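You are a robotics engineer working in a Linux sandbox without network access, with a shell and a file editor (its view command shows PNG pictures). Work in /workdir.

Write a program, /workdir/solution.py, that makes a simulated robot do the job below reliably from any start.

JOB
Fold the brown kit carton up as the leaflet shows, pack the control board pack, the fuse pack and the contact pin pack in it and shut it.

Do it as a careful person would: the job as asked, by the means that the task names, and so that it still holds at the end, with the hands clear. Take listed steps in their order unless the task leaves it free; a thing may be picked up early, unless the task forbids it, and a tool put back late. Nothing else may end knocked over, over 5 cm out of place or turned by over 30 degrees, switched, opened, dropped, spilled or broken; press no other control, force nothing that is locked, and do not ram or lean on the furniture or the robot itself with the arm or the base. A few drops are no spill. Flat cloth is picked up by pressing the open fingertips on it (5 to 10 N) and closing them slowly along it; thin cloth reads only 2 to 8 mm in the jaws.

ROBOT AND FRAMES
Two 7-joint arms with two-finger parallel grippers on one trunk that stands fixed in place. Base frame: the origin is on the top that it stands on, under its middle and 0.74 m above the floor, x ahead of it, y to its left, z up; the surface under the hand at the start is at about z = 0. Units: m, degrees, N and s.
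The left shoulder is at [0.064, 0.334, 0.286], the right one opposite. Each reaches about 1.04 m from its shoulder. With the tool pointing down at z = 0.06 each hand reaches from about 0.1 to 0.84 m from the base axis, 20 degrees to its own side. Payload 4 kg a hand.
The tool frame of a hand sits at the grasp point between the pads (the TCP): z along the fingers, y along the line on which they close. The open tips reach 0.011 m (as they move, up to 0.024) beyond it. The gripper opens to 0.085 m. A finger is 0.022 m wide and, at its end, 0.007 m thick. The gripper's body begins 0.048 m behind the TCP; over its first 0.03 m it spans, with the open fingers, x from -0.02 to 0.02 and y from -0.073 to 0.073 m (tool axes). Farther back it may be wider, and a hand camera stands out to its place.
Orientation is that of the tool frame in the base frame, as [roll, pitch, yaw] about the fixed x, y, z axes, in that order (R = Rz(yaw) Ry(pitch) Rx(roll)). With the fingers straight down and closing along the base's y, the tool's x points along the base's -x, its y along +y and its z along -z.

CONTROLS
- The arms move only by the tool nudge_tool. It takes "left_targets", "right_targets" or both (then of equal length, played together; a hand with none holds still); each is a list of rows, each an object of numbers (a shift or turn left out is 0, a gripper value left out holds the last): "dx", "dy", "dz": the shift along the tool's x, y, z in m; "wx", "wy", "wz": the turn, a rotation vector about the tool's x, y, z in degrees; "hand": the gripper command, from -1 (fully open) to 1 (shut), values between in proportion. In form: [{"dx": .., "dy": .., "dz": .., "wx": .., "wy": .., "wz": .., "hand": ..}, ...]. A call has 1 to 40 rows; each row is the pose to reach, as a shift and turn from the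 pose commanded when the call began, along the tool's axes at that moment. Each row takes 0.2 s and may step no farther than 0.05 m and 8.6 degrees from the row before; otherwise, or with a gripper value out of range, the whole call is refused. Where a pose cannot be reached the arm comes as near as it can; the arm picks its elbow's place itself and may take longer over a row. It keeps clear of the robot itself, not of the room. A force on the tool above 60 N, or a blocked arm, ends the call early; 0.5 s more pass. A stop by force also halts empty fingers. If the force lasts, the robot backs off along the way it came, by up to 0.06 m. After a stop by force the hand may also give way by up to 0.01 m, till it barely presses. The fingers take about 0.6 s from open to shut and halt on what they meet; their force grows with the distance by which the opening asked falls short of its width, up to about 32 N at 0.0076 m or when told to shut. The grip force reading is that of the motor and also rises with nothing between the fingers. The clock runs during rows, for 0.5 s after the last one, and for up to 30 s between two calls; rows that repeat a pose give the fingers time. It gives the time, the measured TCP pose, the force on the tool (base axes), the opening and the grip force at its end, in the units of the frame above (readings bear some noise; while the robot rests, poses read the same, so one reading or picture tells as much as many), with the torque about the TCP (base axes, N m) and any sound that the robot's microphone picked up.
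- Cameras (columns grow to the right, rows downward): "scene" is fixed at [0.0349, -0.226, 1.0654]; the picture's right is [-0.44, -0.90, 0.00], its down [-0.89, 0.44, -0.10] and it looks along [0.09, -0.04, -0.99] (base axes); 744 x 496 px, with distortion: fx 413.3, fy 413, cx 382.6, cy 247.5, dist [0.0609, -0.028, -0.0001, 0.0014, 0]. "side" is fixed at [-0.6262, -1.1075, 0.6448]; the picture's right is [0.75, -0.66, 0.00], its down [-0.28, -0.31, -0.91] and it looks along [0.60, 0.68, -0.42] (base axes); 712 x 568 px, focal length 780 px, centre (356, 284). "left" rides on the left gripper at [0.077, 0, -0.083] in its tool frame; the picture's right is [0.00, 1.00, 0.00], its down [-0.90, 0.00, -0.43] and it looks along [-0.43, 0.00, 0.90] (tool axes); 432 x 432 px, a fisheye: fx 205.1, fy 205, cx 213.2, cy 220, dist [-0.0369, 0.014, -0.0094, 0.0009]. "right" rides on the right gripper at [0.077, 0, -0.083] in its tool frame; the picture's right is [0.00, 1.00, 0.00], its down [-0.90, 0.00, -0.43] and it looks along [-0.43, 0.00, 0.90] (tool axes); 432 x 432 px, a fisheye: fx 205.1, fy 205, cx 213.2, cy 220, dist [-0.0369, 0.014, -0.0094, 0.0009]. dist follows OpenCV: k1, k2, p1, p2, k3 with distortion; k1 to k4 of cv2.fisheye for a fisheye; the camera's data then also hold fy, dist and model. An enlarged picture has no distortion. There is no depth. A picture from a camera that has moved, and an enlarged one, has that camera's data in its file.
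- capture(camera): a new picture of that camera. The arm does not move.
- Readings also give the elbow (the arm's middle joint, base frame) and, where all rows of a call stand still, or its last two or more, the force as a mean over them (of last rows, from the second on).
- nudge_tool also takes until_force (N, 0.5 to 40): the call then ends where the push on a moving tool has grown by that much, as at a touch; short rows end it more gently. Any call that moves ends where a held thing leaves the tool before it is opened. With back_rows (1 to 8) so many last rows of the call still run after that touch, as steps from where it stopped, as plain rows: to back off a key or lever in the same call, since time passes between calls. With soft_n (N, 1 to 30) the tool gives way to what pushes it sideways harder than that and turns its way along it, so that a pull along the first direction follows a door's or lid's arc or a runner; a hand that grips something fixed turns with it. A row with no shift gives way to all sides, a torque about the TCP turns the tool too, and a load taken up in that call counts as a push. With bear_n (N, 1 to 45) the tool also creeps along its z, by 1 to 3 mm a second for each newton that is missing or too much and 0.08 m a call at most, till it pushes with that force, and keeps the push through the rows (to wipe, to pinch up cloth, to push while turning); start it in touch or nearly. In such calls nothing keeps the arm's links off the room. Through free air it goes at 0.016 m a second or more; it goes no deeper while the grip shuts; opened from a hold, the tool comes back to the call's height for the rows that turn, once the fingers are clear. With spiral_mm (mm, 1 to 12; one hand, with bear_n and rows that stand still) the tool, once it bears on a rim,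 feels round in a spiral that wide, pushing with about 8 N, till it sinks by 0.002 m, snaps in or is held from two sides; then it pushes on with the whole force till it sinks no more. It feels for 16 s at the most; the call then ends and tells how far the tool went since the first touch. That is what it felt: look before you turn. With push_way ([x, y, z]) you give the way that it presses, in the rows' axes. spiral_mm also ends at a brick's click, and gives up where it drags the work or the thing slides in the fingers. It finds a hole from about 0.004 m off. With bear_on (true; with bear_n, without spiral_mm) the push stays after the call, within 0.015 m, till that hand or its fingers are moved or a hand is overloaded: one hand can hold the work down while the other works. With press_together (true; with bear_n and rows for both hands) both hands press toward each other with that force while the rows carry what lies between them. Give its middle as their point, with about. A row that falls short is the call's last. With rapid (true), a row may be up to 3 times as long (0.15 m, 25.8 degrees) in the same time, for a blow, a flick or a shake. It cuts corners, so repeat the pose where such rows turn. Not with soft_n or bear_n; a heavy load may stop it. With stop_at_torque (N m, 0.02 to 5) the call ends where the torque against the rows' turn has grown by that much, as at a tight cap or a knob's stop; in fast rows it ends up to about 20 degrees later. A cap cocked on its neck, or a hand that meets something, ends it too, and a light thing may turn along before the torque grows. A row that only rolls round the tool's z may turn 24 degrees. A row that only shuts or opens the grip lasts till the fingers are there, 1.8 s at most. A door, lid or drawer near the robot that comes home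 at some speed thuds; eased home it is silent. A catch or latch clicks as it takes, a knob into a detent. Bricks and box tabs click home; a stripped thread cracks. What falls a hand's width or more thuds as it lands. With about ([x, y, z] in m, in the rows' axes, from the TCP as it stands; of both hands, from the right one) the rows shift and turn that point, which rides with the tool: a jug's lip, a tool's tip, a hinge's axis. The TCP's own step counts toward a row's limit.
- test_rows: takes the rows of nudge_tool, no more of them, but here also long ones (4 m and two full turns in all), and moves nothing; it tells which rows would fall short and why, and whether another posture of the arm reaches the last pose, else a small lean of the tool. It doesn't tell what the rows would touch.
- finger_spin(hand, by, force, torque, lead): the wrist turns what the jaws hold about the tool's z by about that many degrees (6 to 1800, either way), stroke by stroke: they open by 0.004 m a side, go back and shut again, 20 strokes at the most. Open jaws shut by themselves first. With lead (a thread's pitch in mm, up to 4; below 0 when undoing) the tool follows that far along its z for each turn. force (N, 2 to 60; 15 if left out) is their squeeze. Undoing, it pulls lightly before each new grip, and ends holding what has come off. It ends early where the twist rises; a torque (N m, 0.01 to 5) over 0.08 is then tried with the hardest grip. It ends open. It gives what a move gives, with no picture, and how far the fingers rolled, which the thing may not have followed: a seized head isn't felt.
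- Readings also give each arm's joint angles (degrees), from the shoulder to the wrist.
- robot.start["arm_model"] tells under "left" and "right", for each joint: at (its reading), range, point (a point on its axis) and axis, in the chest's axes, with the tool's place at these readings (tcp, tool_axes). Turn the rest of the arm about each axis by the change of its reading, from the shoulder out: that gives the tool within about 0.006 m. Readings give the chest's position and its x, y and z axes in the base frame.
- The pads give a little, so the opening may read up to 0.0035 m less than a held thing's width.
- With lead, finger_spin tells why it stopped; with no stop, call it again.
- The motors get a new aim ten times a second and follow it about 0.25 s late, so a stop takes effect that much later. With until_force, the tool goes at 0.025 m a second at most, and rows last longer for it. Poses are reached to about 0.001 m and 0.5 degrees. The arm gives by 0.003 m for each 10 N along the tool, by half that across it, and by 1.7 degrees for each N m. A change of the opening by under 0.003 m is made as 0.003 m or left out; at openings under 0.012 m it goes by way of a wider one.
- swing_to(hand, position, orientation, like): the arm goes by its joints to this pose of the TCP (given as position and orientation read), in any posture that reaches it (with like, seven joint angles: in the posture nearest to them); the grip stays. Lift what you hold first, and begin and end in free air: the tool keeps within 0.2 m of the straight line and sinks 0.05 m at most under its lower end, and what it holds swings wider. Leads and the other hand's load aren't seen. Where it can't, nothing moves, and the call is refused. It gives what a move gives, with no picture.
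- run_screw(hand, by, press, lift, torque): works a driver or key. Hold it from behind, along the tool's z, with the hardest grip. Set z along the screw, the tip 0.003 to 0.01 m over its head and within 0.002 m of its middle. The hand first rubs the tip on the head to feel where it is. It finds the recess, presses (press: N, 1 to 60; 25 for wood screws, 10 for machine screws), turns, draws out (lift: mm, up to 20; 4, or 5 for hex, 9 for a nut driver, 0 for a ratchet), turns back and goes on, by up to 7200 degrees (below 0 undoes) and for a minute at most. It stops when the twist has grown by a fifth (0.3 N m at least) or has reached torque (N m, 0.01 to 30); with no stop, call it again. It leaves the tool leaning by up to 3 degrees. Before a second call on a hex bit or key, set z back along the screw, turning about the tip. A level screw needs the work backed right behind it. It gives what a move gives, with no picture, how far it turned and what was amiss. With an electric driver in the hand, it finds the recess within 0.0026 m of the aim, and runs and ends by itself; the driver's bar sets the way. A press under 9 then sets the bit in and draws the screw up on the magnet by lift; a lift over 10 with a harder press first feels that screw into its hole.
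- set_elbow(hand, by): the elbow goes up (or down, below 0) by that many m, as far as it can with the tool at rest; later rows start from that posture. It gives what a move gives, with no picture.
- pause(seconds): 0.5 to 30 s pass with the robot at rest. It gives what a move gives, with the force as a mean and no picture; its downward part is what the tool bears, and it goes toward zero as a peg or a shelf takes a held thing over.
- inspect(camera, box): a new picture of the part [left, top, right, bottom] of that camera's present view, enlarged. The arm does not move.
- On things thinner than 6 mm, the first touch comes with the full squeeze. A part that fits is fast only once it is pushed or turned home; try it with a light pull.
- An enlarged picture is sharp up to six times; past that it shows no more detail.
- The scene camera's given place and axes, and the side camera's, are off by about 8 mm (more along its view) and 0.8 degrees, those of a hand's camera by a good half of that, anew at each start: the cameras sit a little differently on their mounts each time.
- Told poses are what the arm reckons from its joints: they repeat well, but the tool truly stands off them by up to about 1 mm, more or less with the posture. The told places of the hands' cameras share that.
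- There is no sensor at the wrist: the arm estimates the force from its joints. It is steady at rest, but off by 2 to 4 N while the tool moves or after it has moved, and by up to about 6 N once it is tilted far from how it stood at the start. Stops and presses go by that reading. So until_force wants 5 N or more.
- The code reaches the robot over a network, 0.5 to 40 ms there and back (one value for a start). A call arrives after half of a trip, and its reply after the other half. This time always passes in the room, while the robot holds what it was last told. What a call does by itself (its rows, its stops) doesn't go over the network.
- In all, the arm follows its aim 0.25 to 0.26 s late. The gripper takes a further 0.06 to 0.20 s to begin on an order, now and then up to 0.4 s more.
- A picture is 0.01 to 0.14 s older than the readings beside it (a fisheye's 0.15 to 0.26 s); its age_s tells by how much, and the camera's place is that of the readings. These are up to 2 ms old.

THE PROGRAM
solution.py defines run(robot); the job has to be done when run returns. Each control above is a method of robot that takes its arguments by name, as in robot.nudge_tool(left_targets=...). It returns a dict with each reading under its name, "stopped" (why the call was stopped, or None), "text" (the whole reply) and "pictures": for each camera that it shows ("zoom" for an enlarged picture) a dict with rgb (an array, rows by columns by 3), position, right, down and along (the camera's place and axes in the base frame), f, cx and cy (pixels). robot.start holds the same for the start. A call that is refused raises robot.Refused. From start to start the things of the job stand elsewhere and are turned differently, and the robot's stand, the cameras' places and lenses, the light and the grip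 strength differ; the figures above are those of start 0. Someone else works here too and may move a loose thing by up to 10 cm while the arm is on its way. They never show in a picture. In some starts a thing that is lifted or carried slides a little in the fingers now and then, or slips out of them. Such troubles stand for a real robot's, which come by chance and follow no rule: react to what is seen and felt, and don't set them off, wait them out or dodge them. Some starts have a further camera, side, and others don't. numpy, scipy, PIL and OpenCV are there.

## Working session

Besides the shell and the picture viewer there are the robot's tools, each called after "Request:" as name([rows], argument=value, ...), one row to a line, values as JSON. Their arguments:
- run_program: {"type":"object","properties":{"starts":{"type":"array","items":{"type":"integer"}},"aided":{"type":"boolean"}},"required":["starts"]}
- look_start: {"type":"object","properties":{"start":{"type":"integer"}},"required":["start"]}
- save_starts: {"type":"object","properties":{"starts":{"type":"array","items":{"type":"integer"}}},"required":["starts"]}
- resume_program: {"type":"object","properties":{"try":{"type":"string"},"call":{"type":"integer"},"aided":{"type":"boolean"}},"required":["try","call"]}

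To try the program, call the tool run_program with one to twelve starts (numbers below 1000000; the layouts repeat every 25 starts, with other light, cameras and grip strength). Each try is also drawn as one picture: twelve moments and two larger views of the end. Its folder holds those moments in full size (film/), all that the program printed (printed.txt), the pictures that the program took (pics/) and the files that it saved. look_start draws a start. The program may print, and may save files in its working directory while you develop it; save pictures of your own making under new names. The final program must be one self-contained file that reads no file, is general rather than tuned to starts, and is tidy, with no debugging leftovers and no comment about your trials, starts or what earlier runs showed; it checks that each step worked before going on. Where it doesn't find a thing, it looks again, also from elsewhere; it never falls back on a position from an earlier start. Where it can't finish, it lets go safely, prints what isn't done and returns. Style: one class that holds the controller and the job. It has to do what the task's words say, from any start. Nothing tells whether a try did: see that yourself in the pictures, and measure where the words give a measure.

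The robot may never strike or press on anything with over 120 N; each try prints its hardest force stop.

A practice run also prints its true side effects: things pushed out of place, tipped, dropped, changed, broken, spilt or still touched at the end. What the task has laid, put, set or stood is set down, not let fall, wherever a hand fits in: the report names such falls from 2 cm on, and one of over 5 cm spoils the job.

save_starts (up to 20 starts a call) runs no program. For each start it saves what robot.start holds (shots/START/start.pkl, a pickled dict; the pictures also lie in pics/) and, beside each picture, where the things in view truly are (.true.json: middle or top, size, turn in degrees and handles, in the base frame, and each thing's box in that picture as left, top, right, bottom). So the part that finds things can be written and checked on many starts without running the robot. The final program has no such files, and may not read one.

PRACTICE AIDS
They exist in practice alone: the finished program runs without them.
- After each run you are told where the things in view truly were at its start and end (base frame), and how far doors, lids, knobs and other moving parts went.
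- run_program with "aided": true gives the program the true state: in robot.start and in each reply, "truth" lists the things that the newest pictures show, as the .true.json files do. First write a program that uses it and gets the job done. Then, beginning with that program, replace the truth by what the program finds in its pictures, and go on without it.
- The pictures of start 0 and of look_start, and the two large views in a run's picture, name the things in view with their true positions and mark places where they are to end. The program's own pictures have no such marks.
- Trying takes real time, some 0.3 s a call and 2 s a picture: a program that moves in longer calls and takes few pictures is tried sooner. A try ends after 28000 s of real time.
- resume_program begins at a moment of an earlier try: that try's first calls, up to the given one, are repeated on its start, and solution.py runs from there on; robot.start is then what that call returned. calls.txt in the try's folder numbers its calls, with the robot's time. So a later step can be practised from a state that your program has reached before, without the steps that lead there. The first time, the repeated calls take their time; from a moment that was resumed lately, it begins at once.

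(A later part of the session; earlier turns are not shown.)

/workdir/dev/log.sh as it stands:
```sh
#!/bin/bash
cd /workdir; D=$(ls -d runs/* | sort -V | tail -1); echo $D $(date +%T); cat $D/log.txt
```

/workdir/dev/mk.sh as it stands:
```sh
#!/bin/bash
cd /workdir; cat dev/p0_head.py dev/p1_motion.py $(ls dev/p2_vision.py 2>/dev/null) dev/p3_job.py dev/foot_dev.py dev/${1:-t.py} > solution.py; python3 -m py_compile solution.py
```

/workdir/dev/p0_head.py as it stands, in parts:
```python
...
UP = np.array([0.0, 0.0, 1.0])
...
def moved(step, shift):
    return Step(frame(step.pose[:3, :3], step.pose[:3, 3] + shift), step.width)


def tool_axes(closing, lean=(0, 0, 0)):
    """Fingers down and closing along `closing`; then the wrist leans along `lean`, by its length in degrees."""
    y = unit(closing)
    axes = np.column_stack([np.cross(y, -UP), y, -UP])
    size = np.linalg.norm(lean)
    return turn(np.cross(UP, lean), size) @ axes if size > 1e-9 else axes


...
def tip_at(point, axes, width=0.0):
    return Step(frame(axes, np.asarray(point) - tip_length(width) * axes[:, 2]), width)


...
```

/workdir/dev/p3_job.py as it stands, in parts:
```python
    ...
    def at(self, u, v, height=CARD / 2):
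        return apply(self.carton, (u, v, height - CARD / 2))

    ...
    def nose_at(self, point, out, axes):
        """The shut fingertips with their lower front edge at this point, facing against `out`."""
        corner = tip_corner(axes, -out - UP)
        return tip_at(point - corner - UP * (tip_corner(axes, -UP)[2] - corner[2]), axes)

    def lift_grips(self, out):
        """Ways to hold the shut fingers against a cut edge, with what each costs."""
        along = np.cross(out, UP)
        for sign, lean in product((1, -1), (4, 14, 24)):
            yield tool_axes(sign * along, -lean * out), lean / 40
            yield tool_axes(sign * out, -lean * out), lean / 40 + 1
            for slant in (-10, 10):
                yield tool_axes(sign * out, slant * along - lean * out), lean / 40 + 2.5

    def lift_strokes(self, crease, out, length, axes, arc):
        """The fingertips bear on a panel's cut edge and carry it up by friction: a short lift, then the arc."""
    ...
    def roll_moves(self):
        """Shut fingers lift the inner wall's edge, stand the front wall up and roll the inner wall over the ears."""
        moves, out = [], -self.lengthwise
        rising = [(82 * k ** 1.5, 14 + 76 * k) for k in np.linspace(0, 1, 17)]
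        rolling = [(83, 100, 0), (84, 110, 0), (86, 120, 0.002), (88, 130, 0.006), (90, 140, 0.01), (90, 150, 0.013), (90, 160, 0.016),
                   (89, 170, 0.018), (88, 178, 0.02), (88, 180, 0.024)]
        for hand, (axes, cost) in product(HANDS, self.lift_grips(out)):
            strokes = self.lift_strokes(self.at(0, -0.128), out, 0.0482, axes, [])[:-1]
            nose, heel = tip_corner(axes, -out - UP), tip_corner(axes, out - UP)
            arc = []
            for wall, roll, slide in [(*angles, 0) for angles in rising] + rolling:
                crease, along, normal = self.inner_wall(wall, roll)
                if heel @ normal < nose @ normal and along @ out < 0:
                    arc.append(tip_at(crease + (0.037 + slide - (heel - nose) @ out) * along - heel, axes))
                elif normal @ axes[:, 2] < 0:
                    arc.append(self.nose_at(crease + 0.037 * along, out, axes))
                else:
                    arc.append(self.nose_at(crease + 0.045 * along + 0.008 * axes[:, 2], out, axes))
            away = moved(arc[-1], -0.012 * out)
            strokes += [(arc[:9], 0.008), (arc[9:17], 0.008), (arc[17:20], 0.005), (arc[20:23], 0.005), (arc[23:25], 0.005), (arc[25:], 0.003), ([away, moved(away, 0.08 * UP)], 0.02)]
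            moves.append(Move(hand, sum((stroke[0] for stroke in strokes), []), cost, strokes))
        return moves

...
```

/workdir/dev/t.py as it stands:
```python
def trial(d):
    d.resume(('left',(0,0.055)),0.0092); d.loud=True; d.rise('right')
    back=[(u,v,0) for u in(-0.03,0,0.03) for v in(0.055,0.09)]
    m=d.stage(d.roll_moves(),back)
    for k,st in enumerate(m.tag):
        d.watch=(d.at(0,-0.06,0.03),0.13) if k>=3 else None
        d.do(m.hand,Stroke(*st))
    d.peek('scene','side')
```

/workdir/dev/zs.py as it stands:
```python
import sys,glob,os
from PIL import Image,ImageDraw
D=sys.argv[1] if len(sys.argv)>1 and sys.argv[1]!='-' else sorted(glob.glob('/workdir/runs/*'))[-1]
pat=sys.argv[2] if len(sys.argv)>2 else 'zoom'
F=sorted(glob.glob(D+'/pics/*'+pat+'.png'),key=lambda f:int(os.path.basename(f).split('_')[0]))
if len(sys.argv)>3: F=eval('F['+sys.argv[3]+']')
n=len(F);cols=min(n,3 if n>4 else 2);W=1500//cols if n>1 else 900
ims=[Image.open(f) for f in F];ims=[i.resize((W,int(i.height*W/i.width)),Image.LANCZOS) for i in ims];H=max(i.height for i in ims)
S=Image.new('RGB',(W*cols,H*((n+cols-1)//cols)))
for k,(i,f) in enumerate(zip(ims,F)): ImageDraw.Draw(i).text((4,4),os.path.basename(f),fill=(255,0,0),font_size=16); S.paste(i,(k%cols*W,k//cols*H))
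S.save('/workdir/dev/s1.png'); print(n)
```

Request:
resume_program(try="runs/022_start5", call=145, aided=true)

```text
start 5: the program ran to its end; ended at 381 s after 32 calls; force stops 0; side effects: kit back is still touched; picture: runs/027_start5/film.png
truly, at the start (base frame, m): brown kit carton middle [0.224, -0.134, 0.002], turned -3.0 degrees; control board pack middle [0.197, 0.263, 0.01], turned 39.0 degrees; brown kit carton inside top [0.224, -0.132, 0.003], turned -3.0 degrees; fuse pack middle [0.318, 0.268, 0.009], turned -61.0 degrees; contact pin pack middle [0.278, -0.442, 0.009], turned 5.0 degrees; brown kit carton right lid wing middle [0.34, 0.059, 0.002], turned to 0.0 degrees (shut 90.0, open 0.0); brown kit carton right back ear middle [0.344, -0.04, 0.002], turned to 0.0 degrees (shut 90.0, open 0.0); brown kit carton right front ear middle [0.333, -0.243, 0.002], turned to -0.0 degrees (shut 90.0, open 0.0); brown kit carton right side middle [0.339, -0.14, 0.002], turned to 0.0 degrees (shut 90.0, open 0.0); brown kit carton lid middle [0.234, 0.062, 0.002], turned to 0.0 degrees (shut 90.0, open 0.0); brown kit carton back wall middle [0.229, -0.034, 0.002], turned to -0.0 degrees (shut 90.0, open 0.0); brown kit carton lid flap middle [0.239, 0.153, 0.002], turned to 0.0 degrees (shut 90.0, open 0.0); brown kit carton inner wall middle [0.215, -0.289, 0.002], turned to 0.0 degrees (shut 90.0, open 0.0); brown kit carton wall top middle [0.217, -0.262, 0.002], turned to -0.0 degrees (shut 90.0, open 0.0); brown kit carton front wall middle [0.218, -0.235, 0.002], turned to -0.0 degrees (shut 90.0, open 0.0); brown kit carton left lid wing middle [0.129, 0.071, 0.002], turned to 0.0 degrees (shut 90.0, open 0.0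)
truly, at the end (base frame, m): brown kit carton middle [0.255, -0.019, 0.001], turned 2.0 degrees; control board pack middle [0.198, 0.318, 0.01], turned 2.0 degrees; brown kit carton inside top [0.255, -0.017, 0.003], turned 2.0 degrees; fuse pack middle [0.338, 0.288, 0.009], turned -66.0 degrees; contact pin pack middle [0.278, -0.442, 0.009], turned 5.0 degrees; brown kit carton back wall middle [0.251, 0.082, 0.001], turned to 0.1 degrees (shut 90.0, open 0.0); brown kit carton inner wall middle [0.258, -0.108, 0.061], turned to 31.6 degrees (shut 90.0, open 0.0); brown kit carton left back ear middle [0.184, 0.055, 0.029], turned to 84.0 degrees (shut 90.0, open 0.0); brown kit carton right back ear middle [0.32, 0.06, 0.028], turned to 84.0 degrees (shut 90.0, open 0.0); brown kit carton wall top middle [0.259, -0.126, 0.042], turned to 54.8 degrees (shut 90.0, open 0.0); brown kit carton front wall middle [0.258, -0.111, 0.02], turned to 49.5 degrees (shut 90.0, open 0.0); brown kit carton right front ear middle [0.323, -0.092, 0.029], turned to 84.4 degrees (shut 90.0, open 0.0); brown kit carton left front ear middle [0.192, -0.097, 0.029], turned to 85.1 degrees (shut 90.0, open 0.0); brown kit carton lid middle [0.248, 0.177, 0.002], turned to 0.1 degrees (shut 90.0, open 0.0); brown kit carton right side middle [0.349, -0.015, 0.025], turned to 83.1 degrees (shut 90.0, open 0.0); brown kit carton left side middle [0.16, -0.022, 0.025], turned to 82.7 degrees (shut 90.0, open 0.0)
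truly, parts that move: brown kit carton right lid wing turns from 90 (shut) to 0 (open) degrees: 0 at the start, 0 to 0.1 on the way, 0.1 at the end; brown kit carton right back ear turns from 90 (shut) to 0 (open) degrees: 0 at the start, 0 to 84 on the way, 84 at the end; brown kit carton right front ear turns from 90 (shut) to 0 (open) degrees: -0 at the start, -0 to 98.4 on the way, 84.4 at the end; brown kit carton right side turns from 90 (shut) to 0 (open) degrees: 0 at the start, 0 to 91.5 on the way, 83.1 at the end; brown kit carton lid turns from 90 (shut) to 0 (open) degrees: 0 at the start, -0.3 to 0.1 on the way, 0.1 at the end; brown kit carton back wall turns from 90 (shut) to 0 (open) degrees: -0 at the start, -0 to 0.3 on the way, 0.1 at the end; brown kit carton lid flap turns from 90 (shut) to 0 (open) degrees: 0 at the start, 0 to 0 on the way, 0 at the end; brown kit carton inner wall turns from 90 (shut) to 0 (open) degrees: 0 at the start, 0 to 61.4 on the way, 31.6 at the end
```

```bash
cd /workdir; dev/log.sh; python3 dev/zs.py - zoom -9:
```

```text
runs/027_start5 09:54:53
#4 t334 TRUE [ 0.256  -0.0186] 2.9 {'rim': 4.9, 'inner': 2.7, 'far side': 77.2, 'far front ear': 84.2, 'far back ear': 84.0, 'near side': 79.3, 'near front ear': 85.0, 'near back ear': 84.0}
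  #5 t335 r tip [  0.2 -73.6  90.4] lag [-0.2  0.2  0.4] F [-1.  1. -1.] w 0.0 
  #6 t343 l tip [-9.7 47.8 89.7] lag [-0.1 -0.9 -0.2] F [ 1. -1. -1.] w 0.0 
  #9 t354 l tip [-9.9 84.6 20.8] lag [-0.1  0.5 -0.6] F [ 1.  0. -0.] w 0.0 
  #10 t355 l tip [-10.   83.7   6.8] lag [-0.2 -0.3  9.3] F [-0.  3. 28.] w 0.0 
#10 stage right [0.0, -0.24, -0.97, -0.0, 1.0, -0.0] [ 35.  18. -11. 132.  21.  42. 120.] pin ('left', (0, 0.09)) [-0.35, -0.35, -0.87, 0.0, -1.0, 0.0] F [-0.4, 2.9, 27.9] 30s
  #11 t357 r tip [  -0.  -192.5   12.8] lag [-0.  -0.5 -0.4] F [-0.  2. -1.] w 0.0 
  #12 t358 r tip [  -3.8 -189.1    1.8] lag [ -3.6 -13.5   0.4] F [  1. -20.   3.] w 0.0 
  #13 t360 r tip [  -3.8 -180.4   23. ] lag [ -3.6 -10.5   1.3] F [ -2. -14.   6.] w 0.0 
  #15 t366 r tip [  -1.6 -188.8    2.1] lag [ -1.5 -10.3   0.8] F [  3. -17.   3.] w 0.0 
      {'rim': 5.6, 'inner': 4.6, 'far side': 77.2, 'far front ear': 84.2, 'far back ear': 84.0, 'near side': 79.3, 'near front ear': 85.0, 'near back ear': 84.0}
  #17 t370 r tip [  -0.8 -141.5   68.3] lag [-0.8 -2.2 -0.2] F [-1. -3.  1.] w 0.0 
      {'front': 27.1, 'rim': 37.1, 'inner': 17.9, 'far side': 77.2, 'far front ear': 84.2, 'far back ear': 84.0, 'near side': 79.3, 'near front ear': 85.0, 'near back ear': 84.0}
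  #19 t373 r tip [  0.9 -47.2  64.4] lag [0.8 1.7 2.5] F [1. 1. 6.] w 0.0 
      {'front': 82.5, 'rim': 63.1, 'inner': 17.7, 'far side': 79.6, 'far front ear': 98.4, 'far back ear': 84.0, 'near side': 80.8, 'near front ear': 95.2, 'near back ear': 84.0}
  #21 t375 r tip [  0.3 -42.4  42.9] lag [0.2 1.4 2.3] F [2. 0. 6.] w 0.0 
      {'front': 85.7, 'rim': 92.9, 'inner': 17.7, 'far side': 91.5, 'far front ear': 95.2, 'far back ear': 84.0, 'near side': 91.1, 'near front ear': 93.8, 'near back ear': 84.0}
  #23 t377 r tip [  0.5 -41.5  20.5] lag [0.4 2.5 1.8] F [0. 3. 6.] w 0.0 
      {'front': 88.3, 'rim': 97.3, 'inner': 46.5, 'far side': 90.0, 'far front ear': 89.6, 'far back ear': 84.0, 'near side': 90.0, 'near front ear': 89.7, 'near back ear': 84.0}
  #25 t378 r tip [  0.4 -47.2  12.7] lag [0.3 7.5 4. ] F [-1.  9.  8.] w 0.0 
      {'front': 88.7, 'rim': 97.4, 'inner': 61.2, 'far side': 90.0, 'far front ear': 89.5, 'far back ear': 84.0, 'near side': 90.0, 'near front ear': 89.5, 'near back ear': 84.0}
  #27 t380 r tip [  0.9 -48.   10.7] lag [ 0.7 13.5  9.1] F [-1. 17. 20.] w 0.0 
      {'front': 88.7, 'rim': 97.3, 'inner': 61.4, 'far side': 90.0, 'far front ear': 89.5, 'far back ear': 84.0, 'near side': 90.0, 'near front ear': 89.5, 'near back ear': 84.0}
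  #29 t381 r tip [  0.4 -50.4  81.7] lag [ 0.3 -0.5  0. ] F [ 2.  1. -2.] w 0.0 
      {'front': 49.5, 'rim': 54.8, 'inner': 31.6, 'far side': 83.1, 'far front ear': 84.4, 'far back ear': 84.0, 'near side': 82.8, 'near front ear': 85.2, 'near back ear': 84.0}
#32 t381 TRUE [ 0.2548 -0.0186] 2.2 {'front': 49.5, 'rim': 54.8, 'inner': 31.6, 'far side': 83.1, 'far front ear': 84.4, 'far back ear': 84.0, 'near side': 82.7, 'near front ear': 85.1, 'near back ear': 84.0}
8
```

View /workdir/dev/s1.png

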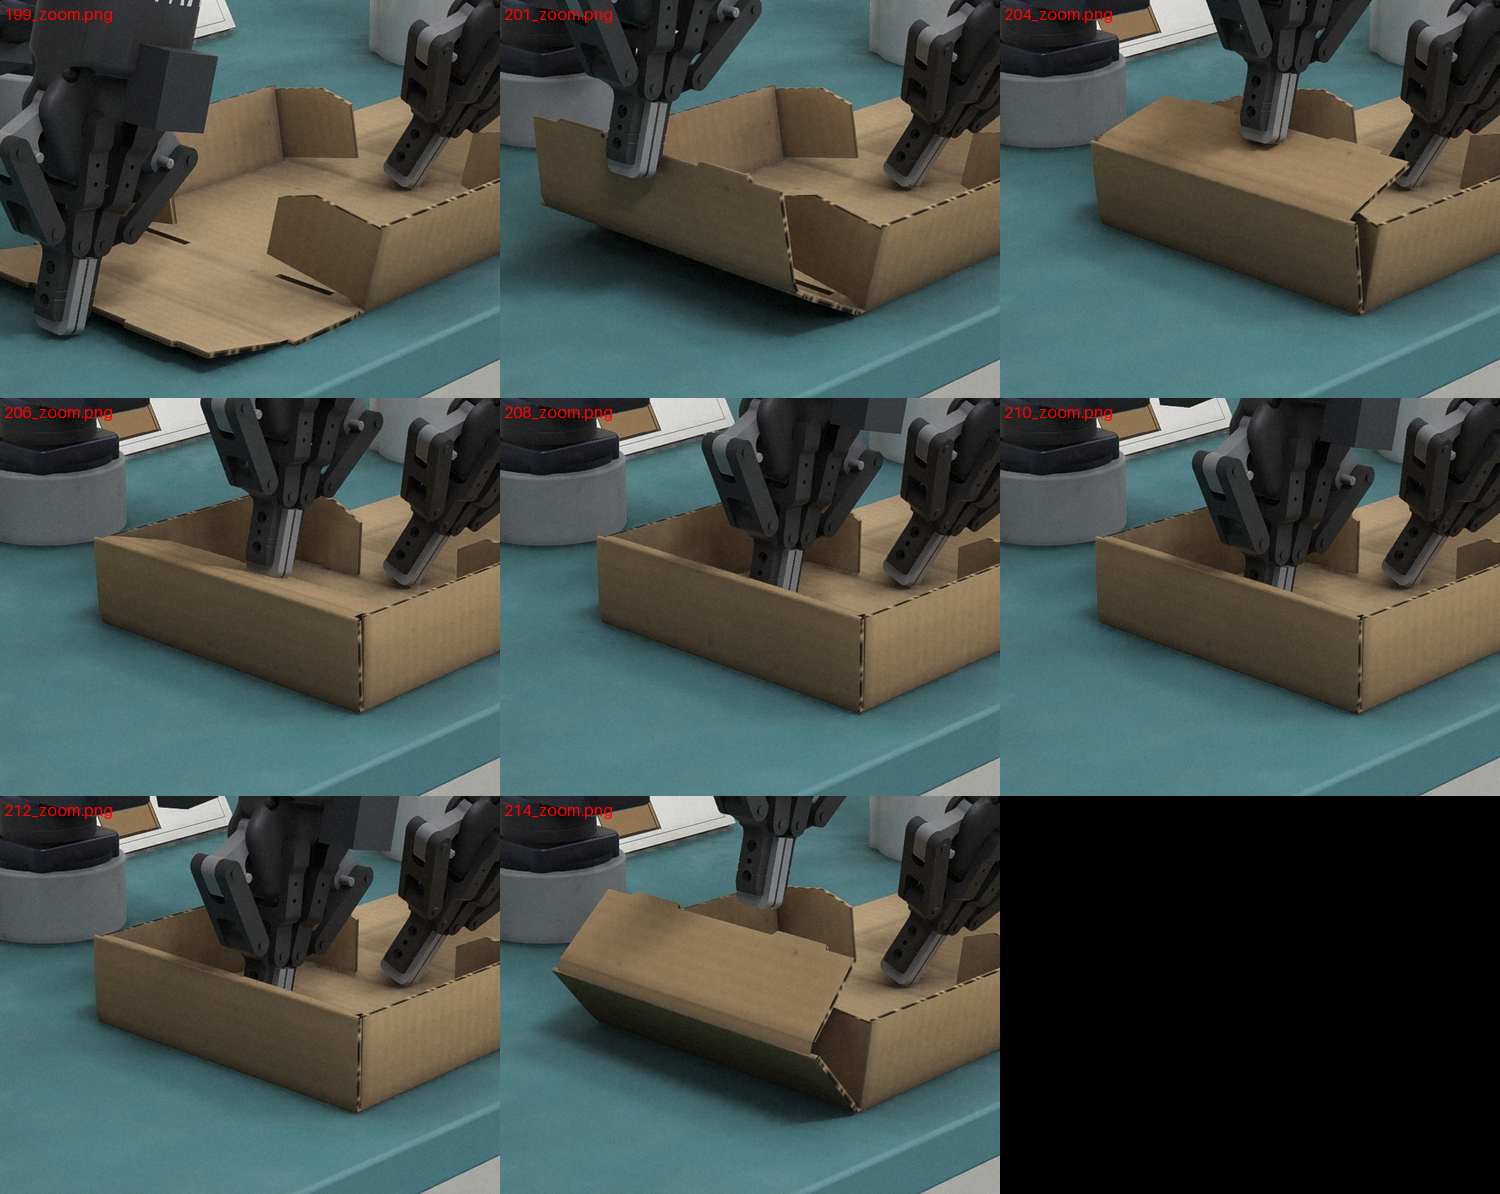

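```bash
cd /workdir
python3 - <<'E'
s=open('/workdir/dev/p3_job.py').read()
s=s.replace(''', (90, 160, 0.016),
                   (89, 170, 0.018), (88, 178, 0.02), (88, 180, 0.024)]''',''']''')
s=s.replace('''            away = moved(arc[-1], -0.012 * out)
            strokes += [(arc[:9], 0.008), (arc[9:17], 0.008), (arc[17:20], 0.005), (arc[20:23], 0.005), (arc[23:25], 0.005), (arc[25:], 0.003), ([away, moved(away, 0.08 * UP)], 0.02)]
''','''            tuck = [tip_at(self.at(0, v, height) - heel, axes) for v, height in ((-0.06, 0.02), (-0.066, 0.022), (-0.073, 0.023), (-0.073, 0.018), (-0.073, 0.013))]
            away = moved(tuck[-1], -0.014 * out)
            strokes += [(arc, 0.008), *[([step], 0.003) for step in tuck], ([away, moved(away, 0.08 * UP)], 0.02)]
''')
open('/workdir/dev/p3_job.py','w').write(s)
E
sed -i 's/k>=3 else/k>=4 else/' dev/t.py; dev/mk.sh
```

```text
(no output)
```

Request:
resume_program(try="runs/022_start5", call=145, aided=true)

```text
start 5: the program ran to its end; ended at 378 s after 31 calls; force stops 0; side effects: kit back is still touched; picture: runs/028_start5/film.png
truly, at the start (base frame, m): brown kit carton middle [0.224, -0.134, 0.002], turned -3.0 degrees; control board pack middle [0.197, 0.263, 0.01], turned 39.0 degrees; brown kit carton inside top [0.224, -0.132, 0.003], turned -3.0 degrees; fuse pack middle [0.318, 0.268, 0.009], turned -61.0 degrees; contact pin pack middle [0.278, -0.442, 0.009], turned 5.0 degrees; brown kit carton right lid wing middle [0.34, 0.059, 0.002], turned to 0.0 degrees (shut 90.0, open 0.0); brown kit carton right back ear middle [0.344, -0.04, 0.002], turned to 0.0 degrees (shut 90.0, open 0.0); brown kit carton right front ear middle [0.333, -0.243, 0.002],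 turned to -0.0 degrees (shut 90.0, open 0.0); brown kit carton right side middle [0.339, -0.14, 0.002], turned to 0.0 degrees (shut 90.0, open 0.0); brown kit carton lid middle [0.234, 0.062, 0.002], turned to 0.0 degrees (shut 90.0, open 0.0); brown kit carton back wall middle [0.229, -0.034, 0.002], turned to -0.0 degrees (shut 90.0, open 0.0); brown kit carton lid flap middle [0.239, 0.153, 0.002], turned to 0.0 degrees (shut 90.0, open 0.0); brown kit carton inner wall middle [0.215, -0.289, 0.002], turned to 0.0 degrees (shut 90.0, open 0.0); brown kit carton wall top middle [0.217, -0.262, 0.002], turned to -0.0 degrees (shut 90.0, open 0.0); brown kit carton front wall middle [0.218, -0.235, 0.002], turned to -0.0 degrees (shut 90.0, open 0.0); brown kit carton left lid wing middle [0.129, 0.071, 0.002], turned to 0.0 degrees (shut 90.0, open 0.0)
truly, at the end (base frame, m): brown kit carton middle [0.255, -0.018, 0.001], turned 2.0 degrees; control board pack middle [0.198, 0.317, 0.01], turned 2.0 degrees; brown kit carton inside top [0.255, -0.016, 0.003], turned 2.0 degrees; fuse pack middle [0.338, 0.288, 0.009], turned -65.0 degrees; contact pin pack middle [0.278, -0.442, 0.009], turned 5.0 degrees; brown kit carton back wall middle [0.251, 0.083, 0.001], turned to 0.1 degrees (shut 90.0, open 0.0); brown kit carton left back ear middle [0.182, 0.056, 0.03], turned to 84.0 degrees (shut 90.0, open 0.0); brown kit carton right back ear middle [0.322, 0.061, 0.031], turned to 84.0 degrees (shut 90.0, open 0.0); brown kit carton lid middle [0.247, 0.179, 0.002], turned to -0.0 degrees (shut 90.0, open 0.0); brown kit carton right front ear middle [0.326, -0.091, 0.031], turned to 84.1 degrees (shut 90.0, open 0.0); brown kit carton left front ear middle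 [0.19, -0.096, 0.031], turned to 85.0 degrees (shut 90.0, open 0.0); brown kit carton front wall middle [0.258, -0.118, 0.002], turned to 0.9 degrees (shut 90.0, open 0.0); brown kit carton left side middle [0.159, -0.021, 0.025], turned to 79.3 degrees (shut 90.0, open 0.0); brown kit carton right side middle [0.351, -0.014, 0.025], turned to 77.2 degrees (shut 90.0, open 0.0); brown kit carton wall top middle [0.259, -0.146, 0.003], turned to 7.2 degrees (shut 90.0, open 0.0); brown kit carton left lid wing middle [0.142, 0.178, 0.002], turned to 0.0 degrees (shut 90.0, open 0.0)
truly, parts that move: brown kit carton right lid wing turns from 90 (shut) to 0 (open) degrees: 0 at the start, 0 to 0.1 on the way, 0.1 at the end; brown kit carton right back ear turns from 90 (shut) to 0 (open) degrees: 0 at the start, 0 to 84 on the way, 84 at the end; brown kit carton right front ear turns from 90 (shut) to 0 (open) degrees: -0 at the start, -0 to 84.2 on the way, 84.1 at the end; brown kit carton right side turns from 90 (shut) to 0 (open) degrees: 0 at the start, 0 to 77.2 on the way, 77.2 at the end; brown kit carton lid turns from 90 (shut) to 0 (open) degrees: 0 at the start, -0.3 to 0 on the way, -0 at the end; brown kit carton back wall turns from 90 (shut) to 0 (open) degrees: -0 at the start, -0 to 0.3 on the way, 0.1 at the end; brown kit carton lid flap turns from 90 (shut) to 0 (open) degrees: 0 at the start, 0 to 0 on the way, 0 at the end; brown kit carton inner wall turns from 90 (shut) to 0 (open) degrees: 0 at the start, 0 to 14.6 on the way, 4.7 at the end
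```

```bash
cd /workdir; dev/log.sh | sed "s/'far back ear': 84.0, //; s/, 'near back ear': 84.0//"
```

```text
runs/028_start5 09:57:48
#4 t334 TRUE [ 0.256  -0.0186] 2.9 {'rim': 4.9, 'inner': 2.7, 'far side': 77.2, 'far front ear': 84.2, 'near side': 79.3, 'near front ear': 85.0}
  #5 t335 r tip [  0.  -73.2  90.6] lag [-0.4  0.6  0.6] F [-1.  1. -1.] w 0.0 
  #6 t343 l tip [-9.8 48.  89.6] lag [-0.3 -0.7 -0.3] F [-0. -0. -1.] w 0.0 
  #9 t351 l tip [-10.1  84.4  21. ] lag [-0.3  0.3 -0.4] F [ 1. -1. -1.] w 0.0 
  #10 t352 l tip [-10.2  84.5   6.7] lag [-0.5  0.5  9.2] F [-0.  2. 27.] w 0.0 
#10 stage right [0.0, -0.24, -0.97, -1.0, 0.0, -0.0] [  50.   17.    7.  133.   13.   40. -140.] pin ('left', (0, 0.09)) [-0.35, -0.35, -0.87, 0.0, -1.0, 0.0] F [-0.2, 2.1, 27.4] 25s
  #11 t354 r tip [   0.2 -196.1   13.7] lag [ 0.3 -0.2 -0.4] F [1. 0. 1.] w 0.0 
  #12 t355 r tip [  -2.3 -188.4    3. ] lag [-2.1 -9.1  0.8] F [  3. -16.   5.] w 0.0 
  #13 t357 r tip [  -2.7 -181.1   22.8] lag [-2.4 -7.5  0.1] F [  1. -12.   3.] w 0.0 
  #15 t363 r tip [  -0.5 -188.3    3. ] lag [-0.4 -6.2  0.8] F [  4. -11.   5.] w 0.0 
  #16 t371 r tip [ -0.1 -44.1  24.8] lag [-0.1  0.   0.4] F [0. 1. 0.] w 0.0 
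      {'front': 0.9, 'rim': 7.2, 'inner': 4.7, 'far side': 77.2, 'far front ear': 84.2, 'near side': 79.3, 'near front ear': 85.0}
  #18 t372 r tip [  0.2 -49.8  17.6] lag [ 0.3 -0.5  0.3] F [-0.  2.  0.] w 0.0 
      {'front': 0.9, 'rim': 7.2, 'inner': 4.7, 'far side': 77.2, 'far front ear': 84.2, 'near side': 79.3, 'near front ear': 85.0}
  #20 t373 r tip [ -0.  -55.5  19. ] lag [ 0.1 -0.2 -0.3] F [-1.  2.  0.] w 0.0 
      {'front': 0.9, 'rim': 7.2, 'inner': 4.7, 'far side': 77.2, 'far front ear': 84.2, 'near side': 79.3, 'near front ear': 85.0}
  #22 t374 r tip [  0.3 -62.   20.7] lag [0.3 0.3 0.4] F [-0.  1. -0.] w 0.0 
      {'front': 0.9, 'rim': 7.2, 'inner': 4.7, 'far side': 77.2, 'far front ear': 84.2, 'near side': 79.3, 'near front ear': 85.0}
  #24 t375 r tip [  0.  -62.6  15.4] lag [ 0.1 -0.3  0.1] F [0. 1. 0.] w 0.0 
      {'front': 0.9, 'rim': 7.2, 'inner': 4.7, 'far side': 77.2, 'far front ear': 84.2, 'near side': 79.3, 'near front ear': 85.0}
  #26 t376 r tip [  0.  -62.5  10.6] lag [ 0.1 -0.2  0.3] F [0. 1. 0.] w 0.0 
      {'front': 0.9, 'rim': 7.2, 'inner': 4.7, 'far side': 77.2, 'far front ear': 84.2, 'near side': 79.3, 'near front ear': 85.0}
  #28 t378 r tip [ -0.5 -47.8  90.9] lag [-0.5  0.4  0.6] F [ 0.  1. -1.] w 0.0 
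      {'front': 0.9, 'rim': 7.2, 'far side': 77.2, 'far front ear': 84.1, 'near side': 79.3, 'near front ear': 85.0}
#31 t378 TRUE [ 0.2548 -0.0176] 2.2 {'front': 0.9, 'rim': 7.2, 'far side': 77.2, 'far front ear': 84.1, 'near side': 79.3, 'near front ear': 85.0}
```

```bash
cd /workdir; python3 - <<'E'
s=open('/workdir/dev/p3_job.py').read()
s=s.replace("rising = [(82 * k ** 1.5, 14 + 76 * k)","rising = [(80 * k ** 1.5, 14 + 76 * k)").replace("[(83, 100, 0), (84, 110, 0), (86, 120, 0.002), (88, 130, 0.006), (90, 140, 0.01), (90, 150, 0.013)]","[(81, 100, 0), (83, 110, 0.002), (85, 120, 0.005), (88, 130, 0.009), (90, 140, 0.013), (90, 150, 0.016)]")
s=s.replace("(0.037 + slide","(0.034 + slide").replace("crease + 0.037 * along","crease + 0.034 * along")
s=s.replace("arc.append(self.nose_at(crease + 0.045 * along + 0.008 * axes[:, 2], out, axes))","press = np.interp(wall + roll, (35, 65), (0.006, 0))\n                    arc.append(self.nose_at(crease + (0.045 - press) * along + (0.011 - press / 2) * axes[:, 2], out, axes))")
s=s.replace("yield tool_axes(sign * out, -lean * out), lean / 40 + 1","yield tool_axes(sign * out, -lean * out), lean / 40 + 3").replace("lean / 40 + 2.5","lean / 40 + 4")
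open('/workdir/dev/p3_job.py','w').write(s)
E
dev/mk.sh
```

```text
(no output)
```

Request:
resume_program(try="runs/022_start5", call=145, aided=true)

```text
start 5: the program ran to its end; ended at 378 s after 31 calls; force stops 1, the hardest at 62 N; side effects: kit back is still touched; picture: runs/029_start5/film.png
truly, at the start (base frame, m): brown kit carton middle [0.224, -0.134, 0.002], turned -3.0 degrees; control board pack middle [0.197, 0.263, 0.01], turned 39.0 degrees; brown kit carton inside top [0.224, -0.132, 0.003], turned -3.0 degrees; fuse pack middle [0.318, 0.268, 0.009], turned -61.0 degrees; contact pin pack middle [0.278, -0.442, 0.009], turned 5.0 degrees; brown kit carton right lid wing middle [0.34, 0.059, 0.002], turned to 0.0 degrees (shut 90.0, open 0.0); brown kit carton right back ear middle [0.344, -0.04, 0.002], turned to 0.0 degrees (shut 90.0, open 0.0); brown kit carton right front ear middle [0.333, -0.243, 0.002], turned to -0.0 degrees (shut 90.0, open 0.0); brown kit carton right side middle [0.339, -0.14, 0.002], turned to 0.0 degrees (shut 90.0, open 0.0); brown kit carton lid middle [0.234, 0.062, 0.002], turned to 0.0 degrees (shut 90.0, open 0.0); brown kit carton back wall middle [0.229, -0.034, 0.002], turned to -0.0 degrees (shut 90.0, open 0.0); brown kit carton lid flap middle [0.239, 0.153, 0.002], turned to 0.0 degrees (shut 90.0, open 0.0); brown kit carton inner wall middle [0.215, -0.289, 0.002], turned to 0.0 degrees (shut 90.0, open 0.0); brown kit carton wall top middle [0.217, -0.262, 0.002], turned to -0.0 degrees (shut 90.0, open 0.0); brown kit carton front wall middle [0.218, -0.235, 0.002], turned to -0.0 degrees (shut 90.0, open 0.0); brown kit carton left lid wing middle [0.129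, 0.071, 0.002], turned to 0.0 degrees (shut 90.0, open 0.0)
truly, at the end (base frame, m): brown kit carton middle [0.255, -0.03, 0.002], turned 2.0 degrees; control board pack middle [0.198, 0.317, 0.01], turned 2.0 degrees; brown kit carton inside top [0.255, -0.028, 0.003], turned 2.0 degrees; fuse pack middle [0.338, 0.288, 0.009], turned -66.0 degrees; contact pin pack middle [0.278, -0.442, 0.009], turned 5.0 degrees; brown kit carton back wall middle [0.251, 0.071, 0.002], turned to 0.0 degrees (shut 90.0, open 0.0); brown kit carton left back ear middle [0.184, 0.044, 0.029], turned to 83.9 degrees (shut 90.0, open 0.0); brown kit carton right back ear middle [0.32, 0.049, 0.029], turned to 83.9 degrees (shut 90.0, open 0.0); brown kit carton inner wall middle [0.258, -0.118, 0.061], turned to 32.9 degrees (shut 90.0, open 0.0); brown kit carton lid middle [0.248, 0.167, 0.002], turned to 0.0 degrees (shut 90.0, open 0.0); brown kit carton wall top middle [0.259, -0.136, 0.042], turned to 54.7 degrees (shut 90.0, open 0.0); brown kit carton front wall middle [0.258, -0.122, 0.02], turned to 49.9 degrees (shut 90.0, open 0.0); brown kit carton right front ear middle [0.323, -0.103, 0.029], turned to 84.4 degrees (shut 90.0, open 0.0); brown kit carton left front ear middle [0.192, -0.108, 0.029], turned to 85.1 degrees (shut 90.0, open 0.0); brown kit carton right side middle [0.349, -0.026, 0.026], turned to 83.1 degrees (shut 90.0, open 0.0); brown kit carton left side middle [0.16, -0.033, 0.026], turned to 82.7 degrees (shut 90.0, open 0.0)
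truly, parts that move: brown kit carton right lid wing turns from 90 (shut) to 0 (open) degrees: 0 at the start, 0 to 0.1 on the way, 0.1 at the end; brown kit carton right back ear turns from 90 (shut) to 0 (open) degrees: 0 at the start, 0 to 84 on the way, 83.9 at the end; brown kit carton right front ear turns from 90 (shut) to 0 (open) degrees: -0 at the start, -0 to 100.9 on the way, 84.4 at the end; brown kit carton right side turns from 90 (shut) to 0 (open) degrees: 0 at the start, 0 to 91.9 on the way, 83.1 at the end; brown kit carton lid turns from 90 (shut) to 0 (open) degrees: 0 at the start, -0.3 to 0.1 on the way, 0 at the end; brown kit carton back wall turns from 90 (shut) to 0 (open) degrees: -0 at the start, -0 to 0.3 on the way, 0 at the end; brown kit carton lid flap turns from 90 (shut) to 0 (open) degrees: 0 at the start, 0 to 0 on the way, 0 at the end; brown kit carton inner wall turns from 90 (shut) to 0 (open) degrees: 0 at the start, 0 to 62.1 on the way, 32.9 at the end
```

```bash
cd /workdir; dev/log.sh | sed "s/'far back ear': 84.0, //; s/, 'near back ear': 84.0//"
```

```text
runs/029_start5 10:01:42
#4 t334 TRUE [ 0.256  -0.0186] 2.9 {'rim': 4.9, 'inner': 2.7, 'far side': 77.2, 'far front ear': 84.2, 'near side': 79.3, 'near front ear': 85.0}
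  #5 t335 r tip [  0.4 -73.8  90.7] lag [0.  0.  0.7] F [-1.  1. -0.] w 0.0 
  #6 t341 l tip [-9.8 48.  89.7] lag [-0.3 -0.7 -0.2] F [ 0. -1. -2.] w 0.0 
  #9 t349 l tip [-10.4  84.   20.8] lag [-0.6 -0.1 -0.6] F [ 0.  0. -1.] w 0.0 
  #10 t350 l tip [-9.7 84.1  6.8] lag [0.  0.1 9.3] F [-1.  2. 28.] w 0.0 
#10 stage right [0.0, -0.24, -0.97, -1.0, 0.0, -0.0] [  50.   17.    7.  133.   13.   40. -140.] pin ('left', (0, 0.09)) [-0.35, -0.35, -0.87, 0.0, -1.0, 0.0] F [-1.1, 2.2, 27.6] 48s
  #11 t352 r tip [  -0.1 -195.9   13.6] lag [-0.1 -0.  -0.5] F [-0.  0.  0.] w 0.0 
  #12 t354 r tip [  -2.1 -188.5    3.1] lag [-2.  -9.1  0.8] F [  4. -16.   5.] w 0.0 
  #13 t356 r tip [  -2.9 -181.3   22.8] lag [-2.7 -7.5  0.1] F [  1. -12.   4.] w 0.0 
  #15 t361 r tip [  -0.3 -188.3    2.8] lag [-0.3 -6.1  0.6] F [  6. -11.   4.] w 0.0 
  #16 t370 r tip [  0.9 -44.8  43.4] lag [ 0.7 -0.2 18.9] F [-2. -5. 47.] w 0.0 
      {'front': 84.3, 'rim': 84.1, 'inner': 28.2, 'far side': 91.9, 'far front ear': 100.9, 'near side': 91.6, 'near front ear': 98.8}
  #18 nudge_tool ['stops so far: 1, the hardest at 62 N', 'stopped in row 3 (right hand): the force on the tool passed its limit at 62 N (the readings are from after the stop); the commanded pose is now the measured one']
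  #18 t371 r tip [  0.7 -44.7  43.8] lag [0. 0. 0.] F [-0.  0.  5.] w 0.0 ('SHORT', [64.0, 34.6, 3.6, 113.7, 9.1, 45.1, -155.3])
      {'front': 83.6, 'rim': 87.9, 'inner': 24.3, 'far side': 90.7, 'far front ear': 93.4, 'near side': 90.4, 'near front ear': 92.2}
  #20 nudge_tool ['stops so far: 1, the hardest at 62 N']
  #20 t373 r tip [  1.2 -50.3  21.6] lag [1.1 4.9 2.3] F [1. 7. 8.] w 0.0 
      {'front': 88.7, 'rim': 97.3, 'inner': 61.3, 'far side': 90.6, 'far front ear': 89.6, 'far back ear': 83.9, 'near side': 90.5, 'near front ear': 89.5}
  #22 nudge_tool ['stops so far: 1, the hardest at 62 N']
  #22 t374 r tip [  0.3 -58.9  20.6] lag [0.3 3.3 0.3] F [0. 6. 4.] w 0.0 
      {'front': 88.7, 'rim': 96.8, 'inner': 62.1, 'far side': 90.6, 'far front ear': 89.6, 'far back ear': 83.9, 'near side': 90.5, 'near front ear': 89.5, 'near back ear': 83.9}
  #24 nudge_tool ['stops so far: 1, the hardest at 62 N']
  #24 t375 r tip [  0.9 -57.4  17.1] lag [0.9 4.8 1.8] F [1. 7. 8.] w 0.0 
      {'front': 88.7, 'rim': 96.8, 'inner': 62.1, 'far side': 90.6, 'far front ear': 89.6, 'far back ear': 83.9, 'near side': 90.5, 'near front ear': 89.5, 'near back ear': 83.9}
  #26 nudge_tool ['stops so far: 1, the hardest at 62 N']
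  #26 t376 r tip [  1.1 -55.9  12.9] lag [1.  6.2 2.6] F [0. 8. 9.] w 0.0 
      {'front': 88.7, 'rim': 96.8, 'inner': 62.1, 'far side': 90.6, 'far front ear': 89.6, 'far back ear': 83.9, 'near side': 90.5, 'near front ear': 89.6, 'near back ear': 83.9}
  #28 nudge_tool ['stops so far: 1, the hardest at 62 N']
  #28 t378 r tip [  0.4 -48.7  89.8] lag [ 0.4 -0.5 -0.5] F [ 0.  2. -1.] w 0.0 
      {'front': 49.9, 'rim': 54.7, 'inner': 32.9, 'far side': 83.1, 'far front ear': 84.4, 'far back ear': 83.9, 'near side': 82.7, 'near front ear': 85.1, 'near back ear': 83.9}
#31 t378 TRUE [ 0.2546 -0.0296] 2.0 {'front': 49.9, 'rim': 54.7, 'inner': 32.9, 'far side': 83.1, 'far front ear': 84.4, 'far back ear': 83.9, 'near side': 82.7, 'near front ear': 85.1, 'near back ear': 83.9}
```

```bash
cd /workdir; python3 dev/zs.py - zoom -7:-3; grep -n "" runs/029_start5/calls.txt | tail -22 | cut -c1-200
```

```text
4
155:155 350.5 s nudge_tool
156:156 352.0 s nudge_tool
157:157 354.0 s nudge_tool
158:158 355.7 s nudge_tool
159:159 359.2 s pause
160:160 361.3 s nudge_tool
161:161 369.5 s nudge_tool
162:162 369.5 s inspect
163:163 370.7 s nudge_tool
164:164 370.8 s inspect
165:165 373.1 s nudge_tool
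166:166 373.1 s inspect
167:167 374.2 s nudge_tool
168:168 374.3 s inspect
169:169 375.2 s nudge_tool
170:170 375.2 s inspect
171:171 376.2 s nudge_tool
172:172 376.2 s inspect
173:173 377.7 s nudge_tool
174:174 377.7 s inspect
175:175 377.8 s capture
176:176 377.8 s capture
```

View /workdir/dev/s1.png

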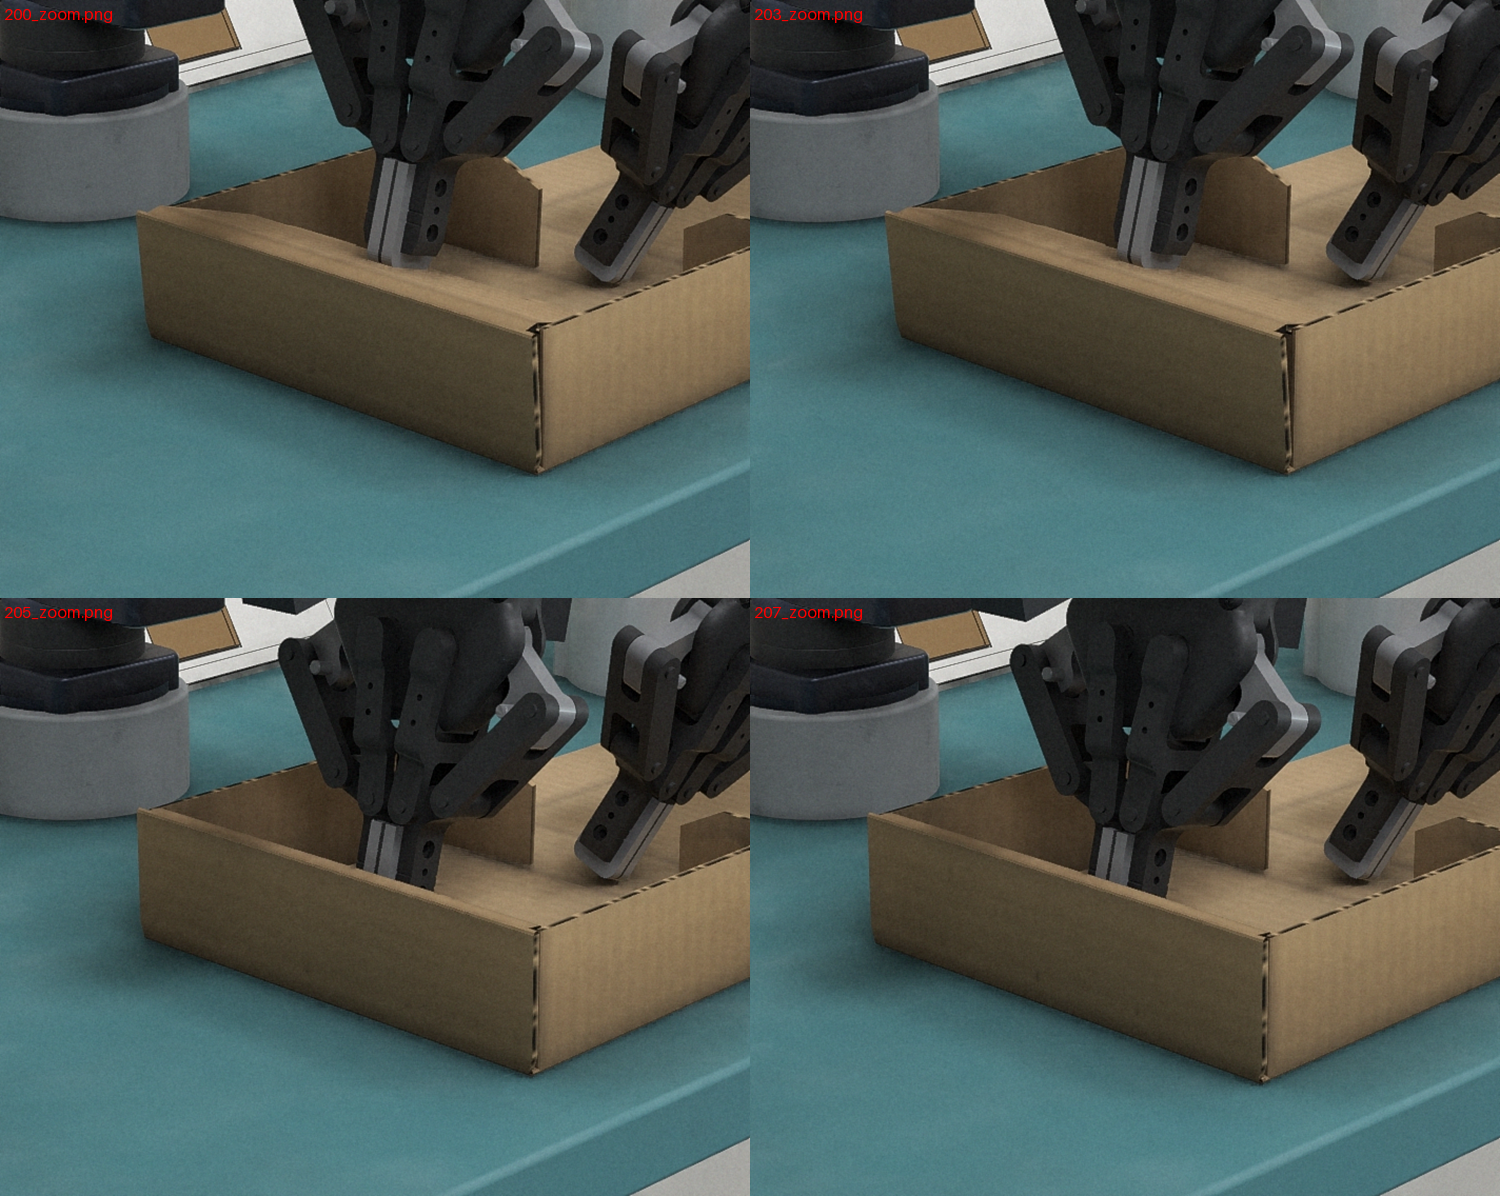

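```bash
cd /workdir
python3 - <<'E'
s=open('/workdir/dev/p3_job.py').read()
s=s.replace("rising = [(80 * k ** 1.5, 14 + 76 * k)","rising = [(82 * k ** 1.5, 14 + 76 * k)").replace("[(81, 100, 0), (83, 110, 0.002), (85, 120, 0.005), (88, 130, 0.009), (90, 140, 0.013), (90, 150, 0.016)]","[(83, 100, 0), (84, 110, 0), (86, 120, 0.002), (88, 130, 0.006), (90, 140, 0.01), (90, 150, 0.012)]")
s=s.replace("(0.034 + slide","(0.037 + slide").replace("crease + 0.034 * along","crease + 0.037 * along")
s=s.replace("(0.006, 0))","(0.002, 0))").replace("(0.011 - press / 2)","0.008")
s=s.replace('''            strokes = self.lift_strokes(self.at(0, -0.128), out, 0.0482, axes, [])[:-1]
''','''            if abs(axes[:, 1] @ out) < 0.5:
                continue
            strokes = self.lift_strokes(self.at(0, -0.128), out, 0.0482, axes, [])[:-1]
''')
open('/workdir/dev/p3_job.py','w').write(s)
E
dev/mk.sh
```

```text
(no output)
```

Request:
resume_program(try="runs/022_start5", call=145, aided=true)

```text
start 5: the program ran to its end; ended at 373 s after 31 calls; force stops 0; side effects: kit back is still touched; picture: runs/030_start5/film.png
truly, at the start (base frame, m): brown kit carton middle [0.224, -0.134, 0.002], turned -3.0 degrees; control board pack middle [0.197, 0.263, 0.01], turned 39.0 degrees; brown kit carton inside top [0.224, -0.132, 0.003], turned -3.0 degrees; fuse pack middle [0.318, 0.268, 0.009], turned -61.0 degrees; contact pin pack middle [0.278, -0.442, 0.009], turned 5.0 degrees; brown kit carton right lid wing middle [0.34, 0.059, 0.002], turned to 0.0 degrees (shut 90.0, open 0.0); brown kit carton right back ear middle [0.344, -0.04, 0.002], turned to 0.0 degrees (shut 90.0, open 0.0); brown kit carton right front ear middle [0.333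, -0.243, 0.002], turned to -0.0 degrees (shut 90.0, open 0.0); brown kit carton right side middle [0.339, -0.14, 0.002], turned to 0.0 degrees (shut 90.0, open 0.0); brown kit carton lid middle [0.234, 0.062, 0.002], turned to 0.0 degrees (shut 90.0, open 0.0); brown kit carton back wall middle [0.229, -0.034, 0.002], turned to -0.0 degrees (shut 90.0, open 0.0); brown kit carton lid flap middle [0.239, 0.153, 0.002], turned to 0.0 degrees (shut 90.0, open 0.0); brown kit carton inner wall middle [0.215, -0.289, 0.002], turned to 0.0 degrees (shut 90.0, open 0.0); brown kit carton wall top middle [0.217, -0.262, 0.002], turned to -0.0 degrees (shut 90.0, open 0.0); brown kit carton front wall middle [0.218, -0.235, 0.002], turned to -0.0 degrees (shut 90.0, open 0.0); brown kit carton left lid wing middle [0.129, 0.071, 0.002], turned to 0.0 degrees (shut 90.0, open 0.0)
truly, at the end (base frame, m): brown kit carton middle [0.254, -0.023, 0.001], turned 1.0 degrees; control board pack middle [0.199, 0.319, 0.01], turned 2.0 degrees; brown kit carton inside top [0.254, -0.021, 0.003], turned 1.0 degrees; fuse pack middle [0.34, 0.289, 0.009], turned -66.0 degrees; contact pin pack middle [0.278, -0.442, 0.009], turned 5.0 degrees; brown kit carton back wall middle [0.252, 0.078, 0.001], turned to 0.1 degrees (shut 90.0, open 0.0); brown kit carton left back ear middle [0.185, 0.052, 0.029], turned to 84.0 degrees (shut 90.0, open 0.0); brown kit carton inner wall middle [0.257, -0.111, 0.06], turned to 35.0 degrees (shut 90.0, open 0.0); brown kit carton right back ear middle [0.32, 0.055, 0.028], turned to 83.9 degrees (shut 90.0, open 0.0); brown kit carton wall top middle [0.257, -0.13, 0.042], turned to 54.2 degrees (shut 90.0, open 0.0); brown kit carton lid middle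 [0.249, 0.173, 0.002], turned to -0.0 degrees (shut 90.0, open 0.0); brown kit carton front wall middle [0.257, -0.115, 0.02], turned to 49.7 degrees (shut 90.0, open 0.0); brown kit carton left front ear middle [0.191, -0.1, 0.029], turned to 85.1 degrees (shut 90.0, open 0.0); brown kit carton right front ear middle [0.322, -0.097, 0.029], turned to 84.4 degrees (shut 90.0, open 0.0); brown kit carton left side middle [0.16, -0.025, 0.025], turned to 82.7 degrees (shut 90.0, open 0.0); brown kit carton right side middle [0.349, -0.02, 0.025], turned to 83.1 degrees (shut 90.0, open 0.0)
truly, parts that move: brown kit carton right lid wing turns from 90 (shut) to 0 (open) degrees: 0 at the start, 0 to 0.1 on the way, 0.1 at the end; brown kit carton right back ear turns from 90 (shut) to 0 (open) degrees: 0 at the start, 0 to 84 on the way, 83.9 at the end; brown kit carton right front ear turns from 90 (shut) to 0 (open) degrees: -0 at the start, -0 to 89.9 on the way, 84.4 at the end; brown kit carton right side turns from 90 (shut) to 0 (open) degrees: 0 at the start, 0 to 89.7 on the way, 83.1 at the end; brown kit carton lid turns from 90 (shut) to 0 (open) degrees: 0 at the start, -0.3 to 0.1 on the way, -0 at the end; brown kit carton back wall turns from 90 (shut) to 0 (open) degrees: -0 at the start, -0 to 0.3 on the way, 0.1 at the end; brown kit carton lid flap turns from 90 (shut) to 0 (open) degrees: 0 at the start, 0 to 0 on the way, 0 at the end; brown kit carton inner wall turns from 90 (shut) to 0 (open) degrees: 0 at the start, 0 to 64.9 on the way, 35 at the end
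```

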